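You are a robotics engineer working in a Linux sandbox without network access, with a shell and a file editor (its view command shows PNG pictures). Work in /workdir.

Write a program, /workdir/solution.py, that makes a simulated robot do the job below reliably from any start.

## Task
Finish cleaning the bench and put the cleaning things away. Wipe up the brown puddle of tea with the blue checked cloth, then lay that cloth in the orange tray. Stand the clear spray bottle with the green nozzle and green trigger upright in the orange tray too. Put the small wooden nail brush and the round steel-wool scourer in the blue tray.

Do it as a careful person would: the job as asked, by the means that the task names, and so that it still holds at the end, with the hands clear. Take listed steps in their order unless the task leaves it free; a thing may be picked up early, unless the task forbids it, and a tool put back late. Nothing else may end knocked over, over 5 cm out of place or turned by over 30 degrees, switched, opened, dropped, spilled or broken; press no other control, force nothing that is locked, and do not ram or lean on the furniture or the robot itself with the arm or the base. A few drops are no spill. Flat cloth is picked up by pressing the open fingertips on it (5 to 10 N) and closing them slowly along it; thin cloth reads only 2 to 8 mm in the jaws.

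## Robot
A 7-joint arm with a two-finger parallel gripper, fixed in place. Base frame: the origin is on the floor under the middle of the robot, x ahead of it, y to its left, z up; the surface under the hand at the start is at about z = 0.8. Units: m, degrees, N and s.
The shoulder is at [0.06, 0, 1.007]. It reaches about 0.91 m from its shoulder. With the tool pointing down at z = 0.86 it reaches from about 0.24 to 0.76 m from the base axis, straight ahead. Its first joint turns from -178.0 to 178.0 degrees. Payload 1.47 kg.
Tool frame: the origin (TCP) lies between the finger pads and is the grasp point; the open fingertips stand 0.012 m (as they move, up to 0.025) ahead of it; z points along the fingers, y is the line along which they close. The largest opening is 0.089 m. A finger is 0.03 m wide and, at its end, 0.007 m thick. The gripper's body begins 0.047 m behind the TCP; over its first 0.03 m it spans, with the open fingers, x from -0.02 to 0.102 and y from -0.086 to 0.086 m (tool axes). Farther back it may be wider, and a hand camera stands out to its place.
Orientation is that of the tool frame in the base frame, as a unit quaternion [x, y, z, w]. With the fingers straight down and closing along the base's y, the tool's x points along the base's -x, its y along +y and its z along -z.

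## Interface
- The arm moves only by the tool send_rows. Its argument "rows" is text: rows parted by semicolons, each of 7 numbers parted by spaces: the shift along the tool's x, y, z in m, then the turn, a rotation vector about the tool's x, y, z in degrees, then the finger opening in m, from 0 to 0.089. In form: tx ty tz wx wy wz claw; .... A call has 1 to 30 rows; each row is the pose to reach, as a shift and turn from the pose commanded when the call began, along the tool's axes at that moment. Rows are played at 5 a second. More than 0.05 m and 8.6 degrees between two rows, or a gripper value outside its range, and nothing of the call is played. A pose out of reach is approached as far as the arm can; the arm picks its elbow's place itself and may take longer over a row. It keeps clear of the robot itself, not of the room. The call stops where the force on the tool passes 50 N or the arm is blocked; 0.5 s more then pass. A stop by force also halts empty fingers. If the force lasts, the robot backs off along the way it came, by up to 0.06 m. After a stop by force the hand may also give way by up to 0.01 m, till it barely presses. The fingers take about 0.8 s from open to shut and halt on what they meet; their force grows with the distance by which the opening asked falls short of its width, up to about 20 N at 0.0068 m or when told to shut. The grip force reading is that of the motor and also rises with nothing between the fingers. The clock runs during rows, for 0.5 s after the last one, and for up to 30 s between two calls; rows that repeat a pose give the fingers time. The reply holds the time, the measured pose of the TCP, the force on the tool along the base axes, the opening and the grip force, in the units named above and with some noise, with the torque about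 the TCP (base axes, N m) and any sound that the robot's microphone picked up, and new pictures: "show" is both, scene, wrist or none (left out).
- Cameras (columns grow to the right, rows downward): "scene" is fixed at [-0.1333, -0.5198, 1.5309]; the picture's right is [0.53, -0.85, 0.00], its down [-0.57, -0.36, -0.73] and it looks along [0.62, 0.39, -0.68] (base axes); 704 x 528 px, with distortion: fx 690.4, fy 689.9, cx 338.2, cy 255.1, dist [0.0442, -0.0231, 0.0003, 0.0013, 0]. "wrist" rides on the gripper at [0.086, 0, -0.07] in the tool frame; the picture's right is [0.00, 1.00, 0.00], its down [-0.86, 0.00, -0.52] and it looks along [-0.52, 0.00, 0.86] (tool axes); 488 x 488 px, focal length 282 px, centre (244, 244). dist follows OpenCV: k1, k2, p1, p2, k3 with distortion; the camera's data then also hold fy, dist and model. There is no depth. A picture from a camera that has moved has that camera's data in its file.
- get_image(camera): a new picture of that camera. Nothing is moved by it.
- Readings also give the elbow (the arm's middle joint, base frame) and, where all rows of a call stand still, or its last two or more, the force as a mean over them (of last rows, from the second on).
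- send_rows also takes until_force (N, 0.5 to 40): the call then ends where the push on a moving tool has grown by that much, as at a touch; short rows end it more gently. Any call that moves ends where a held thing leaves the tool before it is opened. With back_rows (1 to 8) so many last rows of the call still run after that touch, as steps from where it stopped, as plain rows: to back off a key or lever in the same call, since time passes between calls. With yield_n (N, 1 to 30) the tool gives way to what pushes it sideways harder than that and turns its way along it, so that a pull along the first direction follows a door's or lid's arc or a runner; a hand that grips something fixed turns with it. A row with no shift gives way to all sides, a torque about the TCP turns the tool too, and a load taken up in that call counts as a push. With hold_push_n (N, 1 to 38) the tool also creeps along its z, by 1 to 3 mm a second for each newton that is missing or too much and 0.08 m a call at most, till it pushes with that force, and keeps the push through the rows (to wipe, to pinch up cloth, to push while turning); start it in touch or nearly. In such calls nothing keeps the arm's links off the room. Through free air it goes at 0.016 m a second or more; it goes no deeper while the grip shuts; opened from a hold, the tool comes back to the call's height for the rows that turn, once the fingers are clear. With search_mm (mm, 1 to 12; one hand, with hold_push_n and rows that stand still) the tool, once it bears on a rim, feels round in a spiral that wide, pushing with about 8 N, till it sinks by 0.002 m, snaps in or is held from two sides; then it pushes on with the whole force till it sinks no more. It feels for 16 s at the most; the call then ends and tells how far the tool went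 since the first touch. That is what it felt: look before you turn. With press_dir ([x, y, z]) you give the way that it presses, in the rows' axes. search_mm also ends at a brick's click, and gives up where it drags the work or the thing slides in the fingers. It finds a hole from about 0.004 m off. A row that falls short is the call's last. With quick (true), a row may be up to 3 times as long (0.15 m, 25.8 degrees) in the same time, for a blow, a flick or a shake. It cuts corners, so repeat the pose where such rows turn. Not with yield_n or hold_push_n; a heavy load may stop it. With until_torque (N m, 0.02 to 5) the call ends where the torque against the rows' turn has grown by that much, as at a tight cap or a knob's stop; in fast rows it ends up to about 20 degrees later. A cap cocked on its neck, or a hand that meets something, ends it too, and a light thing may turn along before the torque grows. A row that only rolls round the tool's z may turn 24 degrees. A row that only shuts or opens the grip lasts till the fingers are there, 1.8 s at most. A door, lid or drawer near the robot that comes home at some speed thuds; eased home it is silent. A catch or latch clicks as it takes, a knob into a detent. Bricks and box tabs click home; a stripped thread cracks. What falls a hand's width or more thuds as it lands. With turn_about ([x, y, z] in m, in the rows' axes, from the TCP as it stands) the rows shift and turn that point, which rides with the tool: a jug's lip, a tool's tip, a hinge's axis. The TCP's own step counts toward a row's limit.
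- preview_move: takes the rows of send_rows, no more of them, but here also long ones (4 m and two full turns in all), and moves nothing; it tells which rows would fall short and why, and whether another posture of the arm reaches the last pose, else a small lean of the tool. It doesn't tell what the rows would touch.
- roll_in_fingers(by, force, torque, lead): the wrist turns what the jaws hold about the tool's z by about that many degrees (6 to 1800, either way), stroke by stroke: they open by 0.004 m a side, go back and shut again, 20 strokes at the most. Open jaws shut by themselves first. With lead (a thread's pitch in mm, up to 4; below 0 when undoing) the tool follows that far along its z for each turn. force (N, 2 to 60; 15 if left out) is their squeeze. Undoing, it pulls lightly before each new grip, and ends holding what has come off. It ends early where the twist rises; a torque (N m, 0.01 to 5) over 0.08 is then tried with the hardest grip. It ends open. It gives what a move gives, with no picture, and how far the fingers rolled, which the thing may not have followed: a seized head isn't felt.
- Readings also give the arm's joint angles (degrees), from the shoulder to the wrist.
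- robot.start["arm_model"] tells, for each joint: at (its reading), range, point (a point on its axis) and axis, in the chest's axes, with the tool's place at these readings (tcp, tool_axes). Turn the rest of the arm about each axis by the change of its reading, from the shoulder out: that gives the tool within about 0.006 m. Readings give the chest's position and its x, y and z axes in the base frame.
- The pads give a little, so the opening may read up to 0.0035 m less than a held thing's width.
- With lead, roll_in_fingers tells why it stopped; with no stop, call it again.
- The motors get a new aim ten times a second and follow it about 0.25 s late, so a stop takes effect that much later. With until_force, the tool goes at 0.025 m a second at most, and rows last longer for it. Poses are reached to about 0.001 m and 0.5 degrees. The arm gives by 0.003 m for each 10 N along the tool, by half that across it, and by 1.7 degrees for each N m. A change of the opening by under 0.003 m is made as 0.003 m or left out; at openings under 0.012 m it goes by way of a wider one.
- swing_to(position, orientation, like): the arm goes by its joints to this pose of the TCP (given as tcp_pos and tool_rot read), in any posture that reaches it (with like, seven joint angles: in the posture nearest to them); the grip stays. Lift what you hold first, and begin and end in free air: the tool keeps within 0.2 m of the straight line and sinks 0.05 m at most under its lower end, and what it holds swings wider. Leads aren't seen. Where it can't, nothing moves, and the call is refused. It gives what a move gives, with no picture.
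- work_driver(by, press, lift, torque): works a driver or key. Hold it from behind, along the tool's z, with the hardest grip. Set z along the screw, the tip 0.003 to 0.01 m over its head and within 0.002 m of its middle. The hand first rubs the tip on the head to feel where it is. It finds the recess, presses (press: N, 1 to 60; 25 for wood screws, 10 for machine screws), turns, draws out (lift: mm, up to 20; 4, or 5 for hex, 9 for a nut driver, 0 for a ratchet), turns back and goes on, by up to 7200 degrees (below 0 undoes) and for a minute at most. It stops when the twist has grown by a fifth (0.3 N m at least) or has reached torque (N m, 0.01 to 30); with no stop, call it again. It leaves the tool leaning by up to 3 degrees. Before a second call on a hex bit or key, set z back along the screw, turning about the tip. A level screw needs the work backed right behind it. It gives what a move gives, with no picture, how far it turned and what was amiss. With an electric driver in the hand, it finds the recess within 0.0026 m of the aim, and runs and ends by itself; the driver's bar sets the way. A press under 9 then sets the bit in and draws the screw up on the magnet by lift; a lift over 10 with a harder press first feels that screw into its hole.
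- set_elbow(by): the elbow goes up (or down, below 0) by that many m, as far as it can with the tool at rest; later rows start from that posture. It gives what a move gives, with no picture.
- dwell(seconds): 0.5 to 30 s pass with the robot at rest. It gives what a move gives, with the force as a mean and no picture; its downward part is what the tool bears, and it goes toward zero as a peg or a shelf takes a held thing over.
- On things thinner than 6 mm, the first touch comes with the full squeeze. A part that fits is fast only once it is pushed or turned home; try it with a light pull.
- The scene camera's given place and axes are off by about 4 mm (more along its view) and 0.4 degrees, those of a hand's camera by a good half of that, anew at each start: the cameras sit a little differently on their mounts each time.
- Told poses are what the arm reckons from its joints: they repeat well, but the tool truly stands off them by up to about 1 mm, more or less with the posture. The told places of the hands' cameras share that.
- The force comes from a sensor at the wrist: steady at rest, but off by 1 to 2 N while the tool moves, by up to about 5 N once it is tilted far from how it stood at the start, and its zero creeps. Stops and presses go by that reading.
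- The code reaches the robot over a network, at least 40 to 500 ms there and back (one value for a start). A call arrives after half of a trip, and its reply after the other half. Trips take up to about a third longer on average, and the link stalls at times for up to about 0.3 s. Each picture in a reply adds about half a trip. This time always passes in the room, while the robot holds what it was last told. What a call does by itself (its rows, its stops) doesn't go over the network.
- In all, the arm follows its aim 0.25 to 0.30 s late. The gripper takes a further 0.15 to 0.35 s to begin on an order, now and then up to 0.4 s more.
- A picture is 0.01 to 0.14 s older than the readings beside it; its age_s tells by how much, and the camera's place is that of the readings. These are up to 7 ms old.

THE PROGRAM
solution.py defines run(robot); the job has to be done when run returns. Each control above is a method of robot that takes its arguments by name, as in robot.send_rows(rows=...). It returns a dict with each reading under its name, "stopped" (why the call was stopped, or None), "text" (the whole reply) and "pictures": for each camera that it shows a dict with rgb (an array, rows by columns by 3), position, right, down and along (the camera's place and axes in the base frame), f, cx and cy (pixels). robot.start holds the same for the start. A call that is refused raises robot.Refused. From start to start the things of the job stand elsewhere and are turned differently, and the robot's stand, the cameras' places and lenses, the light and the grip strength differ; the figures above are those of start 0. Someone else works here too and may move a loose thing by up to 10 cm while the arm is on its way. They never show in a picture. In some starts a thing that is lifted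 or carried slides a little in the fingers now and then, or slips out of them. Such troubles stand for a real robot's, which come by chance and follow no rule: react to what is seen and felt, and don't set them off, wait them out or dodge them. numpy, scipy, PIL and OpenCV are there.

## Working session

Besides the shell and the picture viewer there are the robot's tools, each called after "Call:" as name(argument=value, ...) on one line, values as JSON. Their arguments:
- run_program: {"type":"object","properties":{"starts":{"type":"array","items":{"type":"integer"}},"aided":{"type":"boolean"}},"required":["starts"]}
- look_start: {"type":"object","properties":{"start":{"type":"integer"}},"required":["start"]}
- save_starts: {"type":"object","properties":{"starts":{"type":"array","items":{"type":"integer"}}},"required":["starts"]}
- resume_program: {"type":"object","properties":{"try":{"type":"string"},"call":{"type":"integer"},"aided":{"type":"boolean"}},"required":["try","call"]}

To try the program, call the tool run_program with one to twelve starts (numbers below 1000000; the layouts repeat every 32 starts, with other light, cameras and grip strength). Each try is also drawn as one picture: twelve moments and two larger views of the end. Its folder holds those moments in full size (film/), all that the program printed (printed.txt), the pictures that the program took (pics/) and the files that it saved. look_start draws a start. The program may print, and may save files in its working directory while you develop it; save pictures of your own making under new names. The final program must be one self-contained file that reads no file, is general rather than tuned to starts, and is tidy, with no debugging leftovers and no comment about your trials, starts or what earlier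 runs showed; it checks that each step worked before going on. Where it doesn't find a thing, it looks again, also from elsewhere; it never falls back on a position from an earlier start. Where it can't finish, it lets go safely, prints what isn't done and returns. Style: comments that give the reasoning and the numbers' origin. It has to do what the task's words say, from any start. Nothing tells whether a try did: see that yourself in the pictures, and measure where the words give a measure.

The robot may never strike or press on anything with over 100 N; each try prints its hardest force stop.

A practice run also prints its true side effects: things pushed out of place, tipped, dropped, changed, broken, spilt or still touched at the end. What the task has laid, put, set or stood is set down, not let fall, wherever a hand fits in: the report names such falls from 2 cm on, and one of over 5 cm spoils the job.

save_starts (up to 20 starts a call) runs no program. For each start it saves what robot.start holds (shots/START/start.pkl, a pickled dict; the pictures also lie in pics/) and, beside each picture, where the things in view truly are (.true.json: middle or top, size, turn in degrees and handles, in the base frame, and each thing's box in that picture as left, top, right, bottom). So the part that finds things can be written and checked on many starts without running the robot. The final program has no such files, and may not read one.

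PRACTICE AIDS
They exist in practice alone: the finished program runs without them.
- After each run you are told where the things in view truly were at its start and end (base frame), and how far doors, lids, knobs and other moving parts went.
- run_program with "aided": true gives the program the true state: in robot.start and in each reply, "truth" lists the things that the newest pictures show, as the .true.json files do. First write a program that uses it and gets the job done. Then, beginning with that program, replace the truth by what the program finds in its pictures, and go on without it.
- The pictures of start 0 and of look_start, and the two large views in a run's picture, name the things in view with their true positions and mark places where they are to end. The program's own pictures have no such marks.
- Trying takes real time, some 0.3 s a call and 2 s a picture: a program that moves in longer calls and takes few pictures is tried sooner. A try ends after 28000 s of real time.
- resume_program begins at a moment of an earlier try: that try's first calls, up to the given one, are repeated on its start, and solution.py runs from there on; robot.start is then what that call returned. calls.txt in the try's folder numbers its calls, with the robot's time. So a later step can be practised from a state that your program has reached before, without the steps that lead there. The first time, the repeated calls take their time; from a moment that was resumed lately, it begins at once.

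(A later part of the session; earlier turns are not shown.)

Call:
run_program(starts=[200,204,206,207,211,213,220,227], aided=false)

```text
start 200: the program ran to its end; ended at 520 s after 253 calls; force stops 0; side effects: none; picture: runs/032_start200/film.png
truly, at the start (base frame, m): checked cloth middle [0.367, -0.229, 0.803], its own corners [[0.434, -0.291, 0.805], [0.437, -0.287, 0.806], [0.419, -0.289, 0.809], [0.418, -0.284, 0.808]], 26% lying open; tray top [0.355, 0.214, 0.804], turned -88.0 degrees; green-topped spray bottle middle [0.35, -0.41, 0.907], turned -90.0 degrees; nail brush middle [0.602, -0.155, 0.817], turned -74.0 degrees; tray top [0.76, 0.01, 0.804], turned -90.0 degrees; steel scourer middle [0.653, -0.388, 0.817], turned 13.0 degrees; checked cloth middle [0.367, 0.16, 0.807], its own corners [[0.435, 0.101, 0.809], [0.438, 0.104, 0.81], [0.42, 0.101, 0.813], [0.419, 0.106, 0.813]], 27% lying open; plastic tray middle [0.355, 0.214, 0.826], turned -88.0 degrees; green nozzle middle [0.35, -0.356, 1.064], turned to 0.0 degrees (shut 0.0, open 90.0); green trigger middle [0.35, -0.355, 1.028], turned to -0.0 degrees (shut 0.0, open 30.0); spray head middle [0.771, 0.072, 0.945], turned -97.0 degrees; spray head middle [0.35, -0.408, 0.941], turned -90.0 degrees; blue nozzle middle [0.778, 0.123, 1.068], turned to 0.0 degrees (shut 0.0, open 90.0); blue trigger middle [0.778, 0.124, 1.032], turned to -0.0 degrees (shut 0.0, open 30.0)
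truly, at the end (base frame, m): checked cloth middle [0.394, 0.256, 0.819], its own corners [[0.408, 0.331, 0.806], [0.4, 0.33, 0.806], [0.414, 0.328, 0.822], [0.415, 0.323, 0.824]], 13% lying open; tray top [0.355, 0.214, 0.804], turned -88.0 degrees; green-topped spray bottle middle [0.308, 0.279, 0.911], turned 22.0 degrees; nail brush middle [0.792, -0.03, 0.821], turned -48.0 degrees; tray top [0.76, 0.01, 0.804], turned -90.0 degrees; steel scourer middle [0.719, -0.043, 0.821], turned 101.0 degrees; spray head middle [0.771, 0.072, 0.945], turned -97.0 degrees; blue nozzle middle [0.778, 0.123, 1.068], turned to 0.0 degrees (shut 0.0, open 90.0); blue trigger middle [0.778, 0.124, 1.032], turned to -0.0 degrees (shut 0.0, open 30.0); kitchen cleaner trigger middle [0.817, -0.286, 1.025], turned to -0.0 degrees (shut 0.0, open 20.0); blue-topped spray bottle middle [0.771, 0.069, 0.911], turned -97.0 degrees; soap dispenser pump middle [0.91, -0.2, 0.958], slid to -0.0 (shut 0.0, open 0.013); plastic tray middle [0.76, 0.01, 0.826], turned -90.0 degrees; sponge middle [0.69, -0.21, 0.816]
truly, parts that move: green nozzle turns from 0 (shut) to 90 (open) degrees: 0 at the start, 0 to 0 on the way, 0 at the end; green trigger turns from 0 (shut) to 30 (open) degrees: -0 at the start, -0 to -0 on the way, -0 at the end; blue nozzle turns from 0 (shut) to 90 (open) degrees: 0 at the start, 0 to 0 on the way, 0 at the end; blue trigger turns from 0 (shut) to 30 (open) degrees: -0 at the start, -0 to -0 on the way, -0 at the end; soap dispenser pump slides from 0 (shut) to 13 (open) mm: -0 at the start, -0 to -0 on the way, -0 at the end; kitchen cleaner trigger turns from 0 (shut) to 20 (open) degrees: -0 at the start, -0 to -0 on the way, -0 at the end
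While trying to put the scourer in the blue tray: stopped in row 12: the held thing left the tool; the commanded pose is now the measured one
While trying to put the scourer in the blue tray: the fingers met something on their way round the scourer
All done.

start 204: the program ran to its end; ended at 441 s after 205 calls; force stops 0; side effects: none; picture: runs/032_start204/film.png
truly, at the start (base frame, m): checked cloth middle [0.367, -0.229, 0.803], its own corners [[0.434, -0.291, 0.805], [0.437, -0.287, 0.806], [0.419, -0.289, 0.809], [0.418, -0.284, 0.808]], 26% lying open; tray top [0.389, 0.212, 0.804], turned 140.0 degrees; green-topped spray bottle middle [0.35, -0.41, 0.907], turned -90.0 degrees; nail brush middle [0.531, -0.228, 0.817], turned 157.0 degrees; tray top [0.729, -0.008, 0.804], turned 170.0 degrees; steel scourer middle [0.614, -0.382, 0.817], turned 64.0 degrees; green nozzle middle [0.35, -0.356, 1.064], turned to 0.0 degrees (shut 0.0, open 90.0); green trigger middle [0.35, -0.355, 1.028], turned to -0.0 degrees (shut 0.0, open 30.0); spray head middle [0.35, -0.408, 0.941], turned -90.0 degrees
truly, at the end (base frame, m): checked cloth middle [0.461, 0.222, 0.82], its own corners [[0.409, 0.271, 0.812], [0.404, 0.266, 0.814], [0.404, 0.27, 0.83], [0.408, 0.266, 0.83]], 12% lying open; tray top [0.389, 0.212, 0.804], turned 140.0 degrees; green-topped spray bottle middle [0.407, 0.144, 0.911], turned -19.0 degrees; nail brush middle [0.699, 0.037, 0.821], turned -167.0 degrees; tray top [0.729, -0.008, 0.804], turned 170.0 degrees; steel scourer middle [0.684, -0.036, 0.821], turned 149.0 degrees; spray head middle [0.788, -0.03, 0.945], turned 163.0 degrees; blue nozzle middle [0.837, -0.044, 1.068], turned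 to 0.0 degrees (shut 0.0, open 90.0); blue trigger middle [0.838, -0.044, 1.032], turned to -0.0 degrees (shut 0.0, open 30.0); spray head middle [0.405, 0.144, 0.945], turned -19.0 degrees; green nozzle middle [0.356, 0.161, 1.068], turned to 0.0 degrees (shut 0.0, open 90.0); green trigger middle [0.356, 0.162, 1.032], turned to -0.0 degrees (shut 0.0, open 30.0); blue-topped spray bottle middle [0.786, -0.029, 0.911], turned 163.0 degrees; kitchen cleaner trigger middle [0.817, -0.286, 1.025], turned to -0.0 degrees (shut 0.0, open 20.0); plastic tray middle [0.729, -0.008, 0.826], turned 170.0 degrees; soap dispenser pump middle [0.91, -0.2, 0.958], slid to -0.0 (shut 0.0, open 0.013)
truly, parts that move: green nozzle turns from 0 (shut) to 90 (open) degrees: 0 at the start, 0 to 0 on the way, 0 at the end; green trigger turns from 0 (shut) to 30 (open) degrees: -0 at the start, -0 to -0 on the way, -0 at the end; blue nozzle turns from 0 (shut) to 90 (open) degrees: 0 at the start, 0 to 0 on the way, 0 at the end; kitchen cleaner trigger turns from 0 (shut) to 20 (open) degrees: -0 at the start, -0 to -0 on the way, -0 at the end; blue trigger turns from 0 (shut) to 30 (open) degrees: -0 at the start, -0 to -0 on the way, -0 at the end; soap dispenser pump slides from 0 (shut) to 13 (open) mm: -0 at the start, -0 to -0 on the way, -0 at the end
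All done.

start 206: the program ran to its end; ended at 413 s after 205 calls; force stops 0; side effects: none; picture: runs/032_start206/film.png
truly, at the start (base frame, m): checked cloth middle [0.417, -0.229, 0.803], its own corners [[0.484, -0.291, 0.805], [0.487, -0.287, 0.806], [0.469, -0.289, 0.809], [0.468, -0.284, 0.808]], 26% lying open; tray top [0.378, 0.208, 0.804], turned 96.0 degrees; green-topped spray bottle middle [0.4, -0.41, 0.907], turned -90.0 degrees; nail brush middle [0.541, -0.111, 0.817], turned -101.0 degrees; tray top [0.81, 0.01, 0.804], turned -90.0 degrees; steel scourer middle [0.614, -0.33, 0.817], turned 164.0 degrees; green nozzle middle [0.4, -0.356, 1.064], turned to 0.0 degrees (shut 0.0, open 90.0); green trigger middle [0.4, -0.356, 1.028], turned to -0.0 degrees (shut 0.0, open 30.0); spray head middle [0.4, -0.408, 0.941], turned -90.0 degrees
truly, at the end (base frame, m): checked cloth middle [0.435, 0.163, 0.819], its own corners [[0.429, 0.238, 0.815], [0.422, 0.236, 0.815], [0.432, 0.238, 0.829], [0.432, 0.233, 0.83]], 12% lying open; tray top [0.378, 0.208, 0.804], turned 96.0 degrees; green-topped spray bottle middle [0.345, 0.15, 0.911], turned -18.0 degrees; nail brush middle [0.834, -0.039, 0.821], turned 39.0 degrees; tray top [0.81, 0.01, 0.804], turned -90.0 degrees; steel scourer middle [0.77, -0.011, 0.821], turned -167.0 degrees; spray head middle [0.821, 0.072, 0.945], turned -97.0 degrees; blue nozzle middle [0.828, 0.123, 1.068], turned to 0.0 degrees (shut 0.0, open 90.0); blue trigger middle [0.828, 0.124, 1.032], turned to -0.0 degrees (shut 0.0, open 30.0); blue-topped spray bottle middle [0.821, 0.069, 0.911], turned -97.0 degrees; kitchen cleaner trigger middle [0.867, -0.286, 1.025],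 turned to -0.0 degrees (shut 0.0, open 20.0); spray head middle [0.343, 0.151, 0.945], turned -18.0 degrees; plastic tray middle [0.81, 0.01, 0.826], turned -90.0 degrees; green nozzle middle [0.294, 0.167, 1.068], turned to 0.0 degrees (shut 0.0, open 90.0); soap dispenser pump middle [0.96, -0.2, 0.958], slid to -0.0 (shut 0.0, open 0.013); green trigger middle [0.293, 0.167, 1.032], turned to -0.0 degrees (shut 0.0, open 30.0)
truly, parts that move: green nozzle turns from 0 (shut) to 90 (open) degrees: 0 at the start, 0 to 0 on the way, 0 at the end; green trigger turns from 0 (shut) to 30 (open) degrees: -0 at the start, -0 to -0 on the way, -0 at the end; blue nozzle turns from 0 (shut) to 90 (open) degrees: 0 at the start, 0 to 0 on the way, 0 at the end; blue trigger turns from 0 (shut) to 30 (open) degrees: -0 at the start, -0 to -0 on the way, -0 at the end; kitchen cleaner trigger turns from 0 (shut) to 20 (open) degrees: -0 at the start, -0 to -0 on the way, -0 at the end; soap dispenser pump slides from 0 (shut) to 13 (open) mm: -0 at the start, -0 to -0 on the way, -0 at the end
All done.

start 207: the program ran to its end; ended at 515 s after 230 calls; force stops 0; side effects: none; picture: runs/032_start207/film.png
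truly, at the start (base frame, m): checked cloth middle [0.417, -0.229, 0.803], its own corners [[0.484, -0.291, 0.805], [0.487, -0.287, 0.806], [0.469, -0.289, 0.809], [0.468, -0.284, 0.808]], 26% lying open; tray top [0.395, 0.186, 0.804], turned -99.0 degrees; green-topped spray bottle middle [0.4, -0.41, 0.907], turned -90.0 degrees; nail brush middle [0.605, -0.541, 0.817], turned -89.0 degrees; tray top [0.81, 0.01, 0.804], turned -90.0 degrees; steel scourer middle [0.574, -0.227, 0.817], turned -103.0 degrees; plastic tray middle [0.395, 0.186, 0.826], turned -99.0 degrees; checked cloth middle [0.397, 0.131, 0.807], its own corners [[0.453, 0.06, 0.809], [0.456, 0.063, 0.81], [0.438, 0.063, 0.813], [0.438, 0.068, 0.813]], 27% lying open; spray head middle [0.821, 0.072, 0.945], turned -97.0 degrees; blue nozzle middle [0.828, 0.123, 1.068], turned to 0.0 degrees (shut 0.0, open 90.0); blue trigger middle [0.828, 0.124, 1.032], turned to -0.0 degrees (shut 0.0, open 30.0); measuring jug middle [0.775, 0.25, 0.872], turned 110.0 degrees; blue-topped spray bottle middle [0.821, 0.069, 0.911], turned -97.0 degrees; funnel middle [0.4, 0.52, 0.862], turned -90.0 degrees
truly, at the end (base frame, m): checked cloth middle [0.347, 0.247, 0.818], its own corners [[0.366, 0.302, 0.806], [0.363, 0.301, 0.805], [0.336, 0.312, 0.816], [0.335, 0.305, 0.817]], 12% lying open; tray top [0.395, 0.186, 0.804], turned -99.0 degrees; green-topped spray bottle middle [0.438, 0.247, 0.911], turned 14.0 degrees; nail brush middle [0.84, -0.044, 0.821], turned 41.0 degrees; tray top [0.81, 0.01, 0.804], turned -90.0 degrees; steel scourer middle [0.775, -0.014, 0.821], turned -74.0 degrees; spray head middle [0.821, 0.072, 0.945], turned -97.0 degrees; blue nozzle middle [0.828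, 0.123, 1.068], turned to 0.0 degrees (shut 0.0, open 90.0); blue trigger middle [0.828, 0.124, 1.032], turned to -0.0 degrees (shut 0.0, open 30.0); blue-topped spray bottle middle [0.821, 0.069, 0.911], turned -97.0 degrees; spray head middle [0.436, 0.247, 0.945], turned 14.0 degrees; kitchen cleaner trigger middle [0.867, -0.286, 1.025], turned to -0.0 degrees (shut 0.0, open 20.0); green nozzle middle [0.386, 0.234, 1.068], turned to 0.0 degrees (shut 0.0, open 90.0); green trigger middle [0.385, 0.234, 1.032], turned to -0.0 degrees (shut 0.0, open 30.0); plastic tray middle [0.81, 0.01, 0.826], turned -90.0 degrees; soap dispenser pump middle [0.96, -0.2, 0.958], slid to -0.0 (shut 0.0, open 0.013)
truly, parts that move: blue nozzle turns from 0 (shut) to 90 (open) degrees: 0 at the start, 0 to 0 on the way, 0 at the end; blue trigger turns from 0 (shut) to 30 (open) degrees: -0 at the start, -0 to -0 on the way, -0 at the end; green nozzle turns from 0 (shut) to 90 (open) degrees: 0 at the start, 0 to 0 on the way, 0 at the end; green trigger turns from 0 (shut) to 30 (open) degrees: -0 at the start, -0 to -0 on the way, -0 at the end; right double base unit door turns from 0 (shut) to 108 (open) degrees: 0 at the start, 0 to 0 on the way, 0 at the end; left double base unit door turns from 0 (shut) to 108 (open) degrees: 0 at the start, 0 to 0 on the way, 0 at the end; kitchen cleaner trigger turns from 0 (shut) to 20 (open) degrees: -0 at the start, -0 to -0 on the way, -0 at the end; soap dispenser pump slides from 0 (shut) to 13 (open) mm: -0 at the start, -0 to -0 on the way, -0 at the end
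While trying to put the nail brush in the blue tray: the brush is no longer where it was
All done.

start 211: the program ran to its end; ended at 382 s after 204 calls; force stops 0; side effects: none; picture: runs/032_start211/film.png
truly, at the start (base frame, m): checked cloth middle [0.417, -0.179, 0.803], its own corners [[0.484, -0.241, 0.805], [0.487, -0.237, 0.806], [0.469, -0.239, 0.809], [0.468, -0.234, 0.808]], 26% lying open; tray top [0.43, 0.323, 0.804], turned -89.0 degrees; green-topped spray bottle middle [0.4, -0.36, 0.907], turned -90.0 degrees; nail brush middle [0.497, -0.302, 0.817], turned 83.0 degrees; tray top [0.81, 0.06, 0.804], turned -90.0 degrees; steel scourer middle [0.629, -0.079, 0.817], turned -59.0 degrees; green nozzle middle [0.4, -0.306, 1.064], turned to 0.0 degrees (shut 0.0, open 90.0); green trigger middle [0.4, -0.306, 1.028], turned to -0.0 degrees (shut 0.0, open 30.0); spray head middle [0.4, -0.358, 0.941], turned -90.0 degrees; spray head middle [0.821, 0.122, 0.945], turned -97.0 degrees; blue nozzle middle [0.828, 0.173, 1.068], turned to 0.0 degrees (shut 0.0, open 90.0); checked cloth middle [0.441, 0.269, 0.807], its own corners [[0.508, 0.208, 0.809], [0.511, 0.212, 0.81], [0.494, 0.209, 0.813], [0.492, 0.214, 0.813]], 26% lying open; blue trigger middle [0.828, 0.174, 1.032], turned to -0.0 degrees (shut 0.0, open 30.0); plastic tray middle [0.43, 0.323, 0.826], turned -89.0 degrees
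truly, at the end (base frame, m): checked cloth middle [0.481, 0.368, 0.817], its own corners [[0.462, 0.315, 0.813], [0.464, 0.315, 0.812], [0.501, 0.301, 0.817], [0.495, 0.306, 0.821]], 14% lying open; tray top [0.43, 0.323, 0.804], turned -89.0 degrees; green-topped spray bottle middle [0.392, 0.388, 0.911], turned 24.0 degrees; nail brush middle [0.842, 0.003, 0.821], turned -139.0 degrees; tray top [0.81, 0.06, 0.804], turned -90.0 degrees; steel scourer middle [0.77, 0.027, 0.821], turned -66.0 degrees; spray head middle [0.821, 0.122, 0.945], turned -97.0 degrees; blue nozzle middle [0.828, 0.173, 1.068], turned to 0.0 degrees (shut 0.0, open 90.0); blue trigger middle [0.828, 0.174, 1.032], turned to -0.0 degrees (shut 0.0, open 30.0); blue-topped spray bottle middle [0.821, 0.119, 0.911], turned -97.0 degrees; kitchen cleaner trigger middle [0.867, -0.236, 1.025], turned to -0.0 degrees (shut 0.0, open 20.0); plastic tray middle [0.81, 0.06, 0.826], turned -90.0 degrees; soap dispenser pump middle [0.96, -0.15, 0.958], slid to -0.0 (shut 0.0, open 0.013); sponge middle [0.74, -0.16, 0.816]
truly, parts that move: green nozzle turns from 0 (shut) to 90 (open) degrees: 0 at the start, 0 to 0 on the way, 0 at the end; green trigger turns from 0 (shut) to 30 (open) degrees: -0 at the start, -0 to -0 on the way, -0 at the end; blue nozzle turns from 0 (shut) to 90 (open) degrees: 0 at the start, 0 to 0 on the way, 0 at the end; blue trigger turns from 0 (shut) to 30 (open) degrees: -0 at the start, -0 to -0 on the way, -0 at the end; kitchen cleaner trigger turns from 0 (shut) to 20 (open) degrees: -0 at the start, -0 to -0 on the way, -0 at the end; soap dispenser pump slides from 0 (shut) to 13 (open) mm: -0 at the start, -0 to -0 on the way, -0 at the end
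All done.

start 213: the program ran to its end; ended at 420 s after 204 calls; force stops 0; side effects: none; picture: runs/032_start213/film.png
truly, at the start (base frame, m): checked cloth middle [0.421, 0.169, 0.803], its own corners [[0.512, 0.172, 0.805], [0.512, 0.177, 0.806], [0.501, 0.163, 0.809], [0.496, 0.166, 0.808]], 26% lying open; tray top [0.172, 0.503, 0.804], turned -138.0 degrees; green-topped spray bottle middle [0.537, 0.029, 0.907], turned -45.0 degrees; nail brush middle [0.433, 0.364, 0.817], turned -164.0 degrees; steel scourer middle [0.665, 0.075, 0.817], turned -45.0 degrees; green nozzle middle [0.499, 0.066, 1.064], turned to 0.0 degrees (shut 0.0, open 90.0); green trigger middle [0.499, 0.067, 1.028], turned to -0.0 degrees (shut 0.0, open 30.0); spray head middle [0.536, 0.03, 0.941], turned -45.0 degrees
truly, at the end (base frame, m): checked cloth middle [0.177, 0.57, 0.819], its own corners [[0.12, 0.543, 0.811], [0.123, 0.542, 0.81], [0.142, 0.51, 0.827], [0.145, 0.515, 0.83]], 12% lying open; tray top [0.172, 0.503, 0.804], turned -138.0 degrees; green-topped spray bottle middle [0.235, 0.511, 0.911], turned 109.0 degrees; nail brush middle [0.593, 0.619, 0.821], turned -118.0 degrees; tray top [0.534, 0.594, 0.804], turned 34.0 degrees; steel scourer middle [0.554, 0.542, 0.821], turned 60.0 degrees; blue nozzle middle [0.431, 0.545, 1.068], turned to 0.0 degrees (shut 0.0, open 90.0); spray head middle [0.477, 0.569, 0.945], turned 27.0 degrees; blue trigger middle [0.431, 0.544, 1.032], turned to -0.0 degrees (shut 0.0, open 30.0); green nozzle middle [0.253, 0.46, 1.068], turned to 0.0 degrees (shut 0.0, open 90.0); green trigger middle [0.253, 0.46, 1.032], turned to -0.0 degrees (shut 0.0, open 30.0); spray head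 middle [0.236, 0.509, 0.945], turned 109.0 degrees; blue-topped spray bottle middle [0.479, 0.57, 0.911], turned 27.0 degrees; kitchen cleaner trigger middle [0.78, 0.447, 1.025], turned to -0.0 degrees (shut 0.0, open 20.0); soap dispenser pump middle [0.785, 0.573, 0.958], slid to -0.0 (shut 0.0, open 0.013); plastic tray middle [0.534, 0.594, 0.826], turned 34.0 degrees
truly, parts that move: green nozzle turns from 0 (shut) to 90 (open) degrees: 0 at the start, 0 to 0 on the way, 0 at the end; green trigger turns from 0 (shut) to 30 (open) degrees: -0 at the start, -0 to -0 on the way, -0 at the end; blue nozzle turns from 0 (shut) to 90 (open) degrees: 0 at the start, 0 to 0 on the way, 0 at the end; blue trigger turns from 0 (shut) to 30 (open) degrees: -0 at the start, -0 to -0 on the way, -0 at the end; kitchen cleaner trigger turns from 0 (shut) to 20 (open) degrees: -0 at the start, -0 to -0 on the way, -0 at the end; soap dispenser pump slides from 0 (shut) to 13 (open) mm: -0 at the start, -0 to -0 on the way, -0 at the end
All done.

start 220: the program ran to its end; ended at 440 s after 206 calls; force stops 0; side effects: none; picture: runs/032_start220/film.png
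truly, at the start (base frame, m): checked cloth middle [0.317, -0.229, 0.803], its own corners [[0.384, -0.291, 0.805], [0.387, -0.287, 0.806], [0.369, -0.289, 0.809], [0.368, -0.284, 0.808]], 26% lying open; tray top [0.28, 0.255, 0.804], turned 74.0 degrees; green-topped spray bottle middle [0.3, -0.41, 0.907], turned -90.0 degrees; nail brush middle [0.454, -0.201, 0.817], turned -86.0 degrees; tray top [0.735, -0.006, 0.804], turned -4.0 degrees; steel scourer middle [0.418, -0.416, 0.817], turned 40.0 degrees; blue nozzle middle [0.623, 0.018, 1.068], turned to 0.0 degrees (shut 0.0, open 90.0); blue trigger middle [0.623, 0.018, 1.032], turned to -0.0 degrees (shut 0.0, open 30.0); spray head middle [0.674, 0.009, 0.945], turned -11.0 degrees; measuring jug middle [0.675, 0.25, 0.872], turned 110.0 degrees; plastic tray middle [0.28, 0.255, 0.826], turned 74.0 degrees; checked cloth middle [0.285, 0.31, 0.807], its own corners [[0.238, 0.387, 0.809], [0.235, 0.385, 0.81], [0.252, 0.382, 0.813], [0.252, 0.377, 0.813]], 27% lying open; blue-topped spray bottle middle [0.676, 0.008, 0.911], turned -11.0 degrees; funnel middle [0.3, 0.52, 0.862], turned -90.0 degrees
truly, at the end (base frame, m): checked cloth middle [0.312, 0.2, 0.819], its own corners [[0.323, 0.278, 0.815], [0.314, 0.278, 0.822], [0.336, 0.271, 0.826], [0.338, 0.265, 0.827]], 13% lying open; tray top [0.28, 0.255, 0.804], turned 74.0 degrees; green-topped spray bottle middle [0.223, 0.224, 0.911], turned 6.0 degrees; nail brush middle [0.804, 0.024, 0.821], turned 49.0 degrees; tray top [0.735, -0.006, 0.804], turned -4.0 degrees; steel scourer middle [0.749, -0.048, 0.821], turned 176.0 degrees; blue nozzle middle [0.623, 0.018, 1.068], turned to 0.0 degrees (shut 0.0, open 90.0); spray head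 middle [0.674, 0.009, 0.945], turned -11.0 degrees; blue trigger middle [0.623, 0.018, 1.032], turned to -0.0 degrees (shut 0.0, open 30.0); kitchen cleaner trigger middle [0.767, -0.286, 1.025], turned to -0.0 degrees (shut 0.0, open 20.0); blue-topped spray bottle middle [0.676, 0.008, 0.911], turned -11.0 degrees; soap dispenser pump middle [0.86, -0.2, 0.958], slid to -0.0 (shut 0.0, open 0.013); plastic tray middle [0.735, -0.006, 0.826], turned -4.0 degrees; sponge middle [0.64, -0.21, 0.816]; kitchen cleaner middle [0.78, -0.32, 0.935], turned -70.0 degrees
truly, parts that move: blue nozzle turns from 0 (shut) to 90 (open) degrees: 0 at the start, 0 to 0 on the way, 0 at the end; blue trigger turns from 0 (shut) to 30 (open) degrees: -0 at the start, -0 to -0 on the way, -0 at the end; green nozzle turns from 0 (shut) to 90 (open) degrees: 0 at the start, 0 to 0 on the way, 0 at the end; green trigger turns from 0 (shut) to 30 (open) degrees: -0 at the start, -0 to -0 on the way, -0 at the end; kitchen cleaner trigger turns from 0 (shut) to 20 (open) degrees: -0 at the start, -0 to -0 on the way, -0 at the end; soap dispenser pump slides from 0 (shut) to 13 (open) mm: -0 at the start, -0 to -0 on the way, -0 at the end
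All done.

start 227: the program ran to its end; ended at 499 s after 255 calls; force stops 0; side effects: none; picture: runs/032_start227/film.png
truly, at the start (base frame, m): checked cloth middle [0.417, -0.279, 0.803], its own corners [[0.484, -0.341, 0.805], [0.487, -0.337, 0.806], [0.469, -0.339, 0.809], [0.468, -0.334, 0.808]], 26% lying open; tray top [0.442, 0.214, 0.804], turned -94.0 degrees; green-topped spray bottle middle [0.4, -0.46, 0.907], turned -90.0 degrees; nail brush middle [0.616, -0.468, 0.817], turned 75.0 degrees; tray top [0.802, -0.054, 0.804], turned 178.0 degrees; steel scourer middle [0.762, -0.373, 0.817], turned -86.0 degrees; green nozzle middle [0.4, -0.406, 1.064], turned to 0.0 degrees (shut 0.0, open 90.0); green trigger middle [0.4, -0.406, 1.028], turned to -0.0 degrees (shut 0.0, open 30.0); spray head middle [0.4, -0.458, 0.941], turned -90.0 degrees; sponge middle [0.74, -0.26, 0.816]; kitchen cleaner trigger middle [0.867, -0.336, 1.025], turned to -0.0 degrees (shut 0.0, open 20.0); spray head middle [0.863, -0.068, 0.945], turned 171.0 degrees
truly, at the end (base frame, m): checked cloth middle [0.491, 0.258, 0.82], its own corners [[0.478, 0.194, 0.815], [0.482, 0.193, 0.816], [0.481, 0.194, 0.812], [0.495, 0.194, 0.819]], 12% lying open; tray top [0.442, 0.214, 0.804], turned -94.0 degrees; green-topped spray bottle middle [0.411, 0.28, 0.911], turned 18.0 degrees; nail brush middle [0.76, -0.092, 0.821], turned 149.0 degrees; tray top [0.802, -0.054, 0.804], turned 178.0 degrees; steel scourer middle [0.772, -0.013, 0.821], turned -65.0 degrees; spray head middle [0.863, -0.068, 0.945], turned 171.0 degrees; blue nozzle middle [0.914, -0.075, 1.068], turned to 0.0 degrees (shut 0.0, open 90.0); blue trigger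 middle [0.915, -0.076, 1.032], turned to -0.0 degrees (shut 0.0, open 30.0); blue-topped spray bottle middle [0.861, -0.067, 0.911], turned 171.0 degrees; spray head middle [0.409, 0.28, 0.945], turned 18.0 degrees; measuring jug middle [0.775, 0.2, 0.872], turned 110.0 degrees; plastic tray middle [0.802, -0.054, 0.826], turned 178.0 degrees; kitchen cleaner trigger middle [0.867, -0.336, 1.025], turned to -0.0 degrees (shut 0.0, open 20.0); green nozzle middle [0.36, 0.264, 1.068], turned to 0.0 degrees (shut 0.0, open 90.0); green trigger middle [0.359, 0.264, 1.032], turned to -0.0 degrees (shut 0.0, open 30.0)
truly, parts that move: green nozzle turns from 0 (shut) to 90 (open) degrees: 0 at the start, 0 to 0 on the way, 0 at the end; green trigger turns from 0 (shut) to 30 (open) degrees: -0 at the start, -0 to -0 on the way, -0 at the end; kitchen cleaner trigger turns from 0 (shut) to 20 (open) degrees: -0 at the start, -0 to -0 on the way, -0 at the end; right double base unit door turns from 0 (shut) to 108 (open) degrees: 0 at the start, 0 to 0 on the way, 0 at the end; left double base unit door turns from 0 (shut) to 108 (open) degrees: 0 at the start, 0 to 0 on the way, 0 at the end; top drawer slides from 0 (shut) to 475 (open) mm: 0 at the start, 0 to 0 on the way, 0 at the end; second drawer slides from 0 (shut) to 475 (open) mm: 0 at the start, 0 to 0 on the way, 0 at the end; third drawer slides from 0 (shut) to 475 (open) mm: 0 at the start, 0 to 0 on the way, 0 at the end
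While trying to stand the bottle in the orange tray: the bottle slid in the jaws
While trying to stand the bottle in the orange tray: stopped in row 4: the held thing left the tool; the commanded pose is now the measured one
All done.
```

```bash
cd /workdir; ls runs/032_start200 runs/032_start200/film; ls runs/032_start200/pics | head -20; ls runs/032_start200/pics | wc -l; cat /tmp/tea2.py; head -c 600 runs/032_start200/pics/$(ls runs/032_start200/pics | grep json | sed -n 5p)
```

```text
runs/032_start200:
calls.txt
film
film.png
pics
printed.txt
solution.py

runs/032_start200/film:
00_0s.png
01_24s.png
02_49s.png
03_76s.png
04_104s.png
05_141s.png
06_172s.png
07_218s.png
08_269s.png
09_345s.png
10_429s.png
11_520s.png
000_scene.json
000_scene.png
000_wrist.json
000_wrist.png
005_wrist.json
005_wrist.png
008_wrist.json
008_wrist.png
012_wrist.json
012_wrist.png
016_wrist.json
016_wrist.png
019_wrist.json
019_wrist.png
023_wrist.json
023_wrist.png
026_wrist.json
026_wrist.png
030_wrist.json
030_wrist.png
136
import sys,pickle,re,glob,numpy as np,cv2
sys.path.insert(0,'dev')
import see
from scipy.spatial.transform import Rotation
tiles=[]
for d in sorted(glob.glob('runs/'+sys.argv[1]+'_start*')):
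    L=open(d+'/log.txt').read().split('\n'); C=pickle.load(open(d+'/calls.pkl','rb'))
    m=re.search(r'array\(\[\s*(\S+?)\s*,\s*(\S+?)\s*\]\)',next(l for l in L if 'find_tea' in l)); xy=(float(m[1]),float(m[2]))
    idx=[i for i,l in enumerate(L) if l.startswith('== clean_up')]
    col=[]
    ims=lambda a,b:[int(l.split()[0]) for l in L[a:b] if ' image ' in l]
    ft=[i for i,l in enumerate(L) if 'find_tea' in l]
    for c in (ims(ft[0],ft[1])[1], ims(ft[1],ft[2])[-1], ims(idx[1],None)[1]):
        r=C[c][2]; p=r['pictures']['wrist']; rd=r['reading']
        v=see.View(p,np.array(rd['tcp_pos']),Rotation.from_quat(rd['tool_rot']).as_matrix(),rd['finger_gap'])
        g=see.grid(xy,0.09,0.001,0.8); im=cv2.remap(np.asarray(p['rgb']),v.project(g),None,cv2.INTER_CUBIC).astype(float)
        med=np.median(im.reshape(-1,3),0); col.append(np.clip((im-med)*3.5+128,0,255).astype(np.uint8)[...,::-1])
    t=np.ascontiguousarray(np.vstack(col)); cv2.putText(t,d[-3:],(3,12),0,0.45,(0,0,255),1); tiles.append(t)
cv2.imwrite('view/m1.png',np.hstack(tiles))
{"position": [0.4487, -0.1023, 1.4025], "right": [-0.2572, -0.9663, -0.0061], "down": [-0.9649, 0.2564, 0.0566], "along": [-0.0532, 0.0205, -0.9984], "f": 281.8, "cx": 244.0, "cy": 244.0, "age_s": 0.014}
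```

View /workdir/runs/032_start227/film.png

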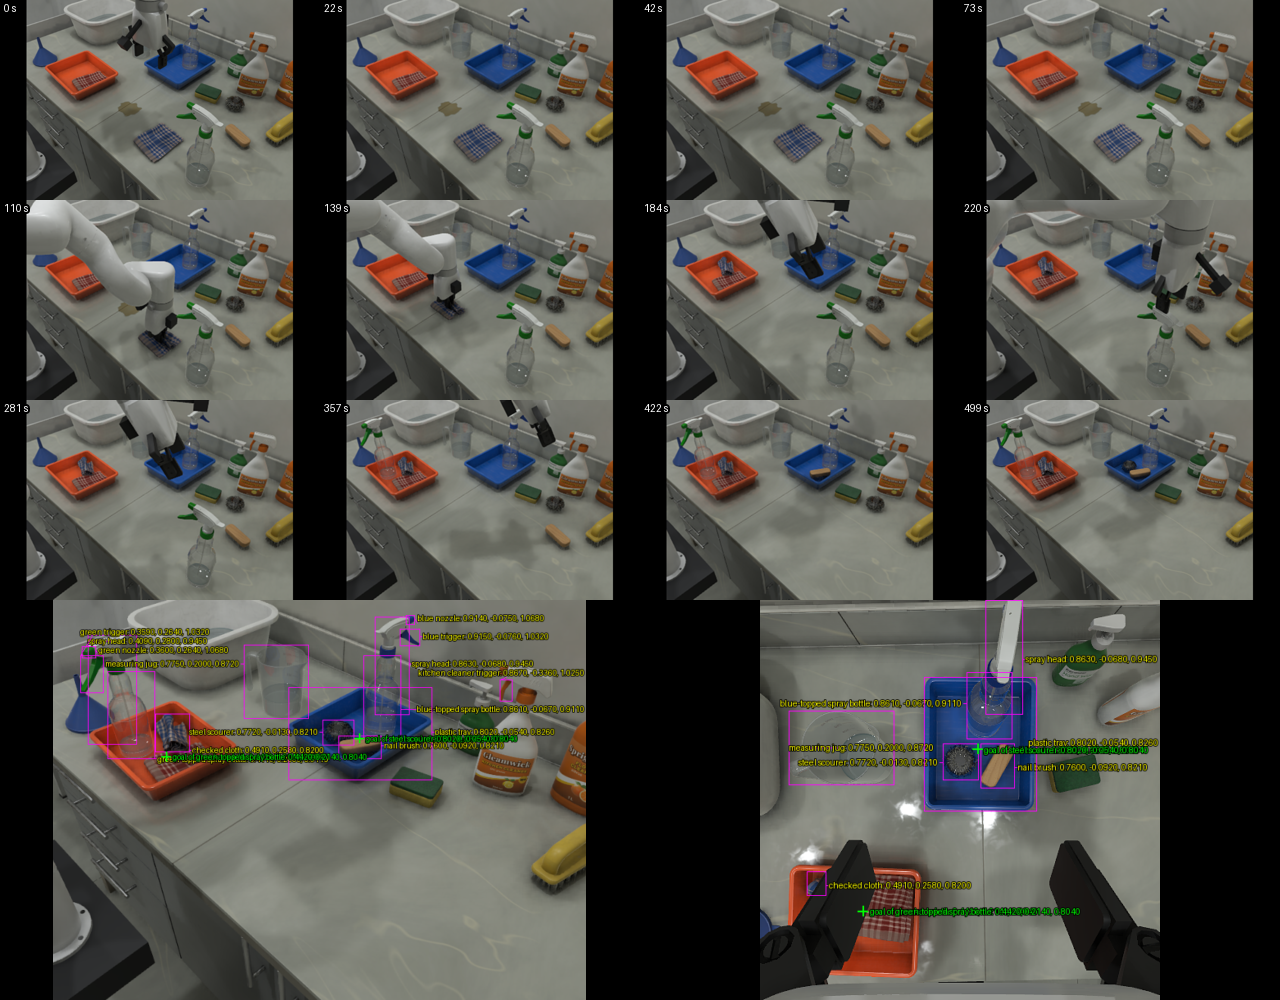

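```bash
cd /workdir; cat > /tmp/ends.py <<'EOF'
import sys,glob,cv2,numpy as np
tiles=[]
ds=[d for a in sys.argv[1:] for d in sorted(glob.glob('runs/'+a+'*'))]
for d in ds:
    f=sorted(glob.glob(d+'/film/*.png'))
    a,b=cv2.imread(f[1]),cv2.imread(f[-1])
    t=np.hstack([cv2.resize(x,(480,360),interpolation=cv2.INTER_AREA) for x in (a,b)])
    cv2.putText(t,d.split('start')[-1],(5,22),0,0.8,(0,0,255),2); tiles.append(t)
if len(tiles)%2: tiles.append(tiles[0]*0)
cv2.imwrite('view/m1.png',np.vstack([np.hstack(tiles[i:i+2]) for i in range(0,len(tiles),2)]))
EOF
python /tmp/ends.py 032
```

```text
(no output)
```

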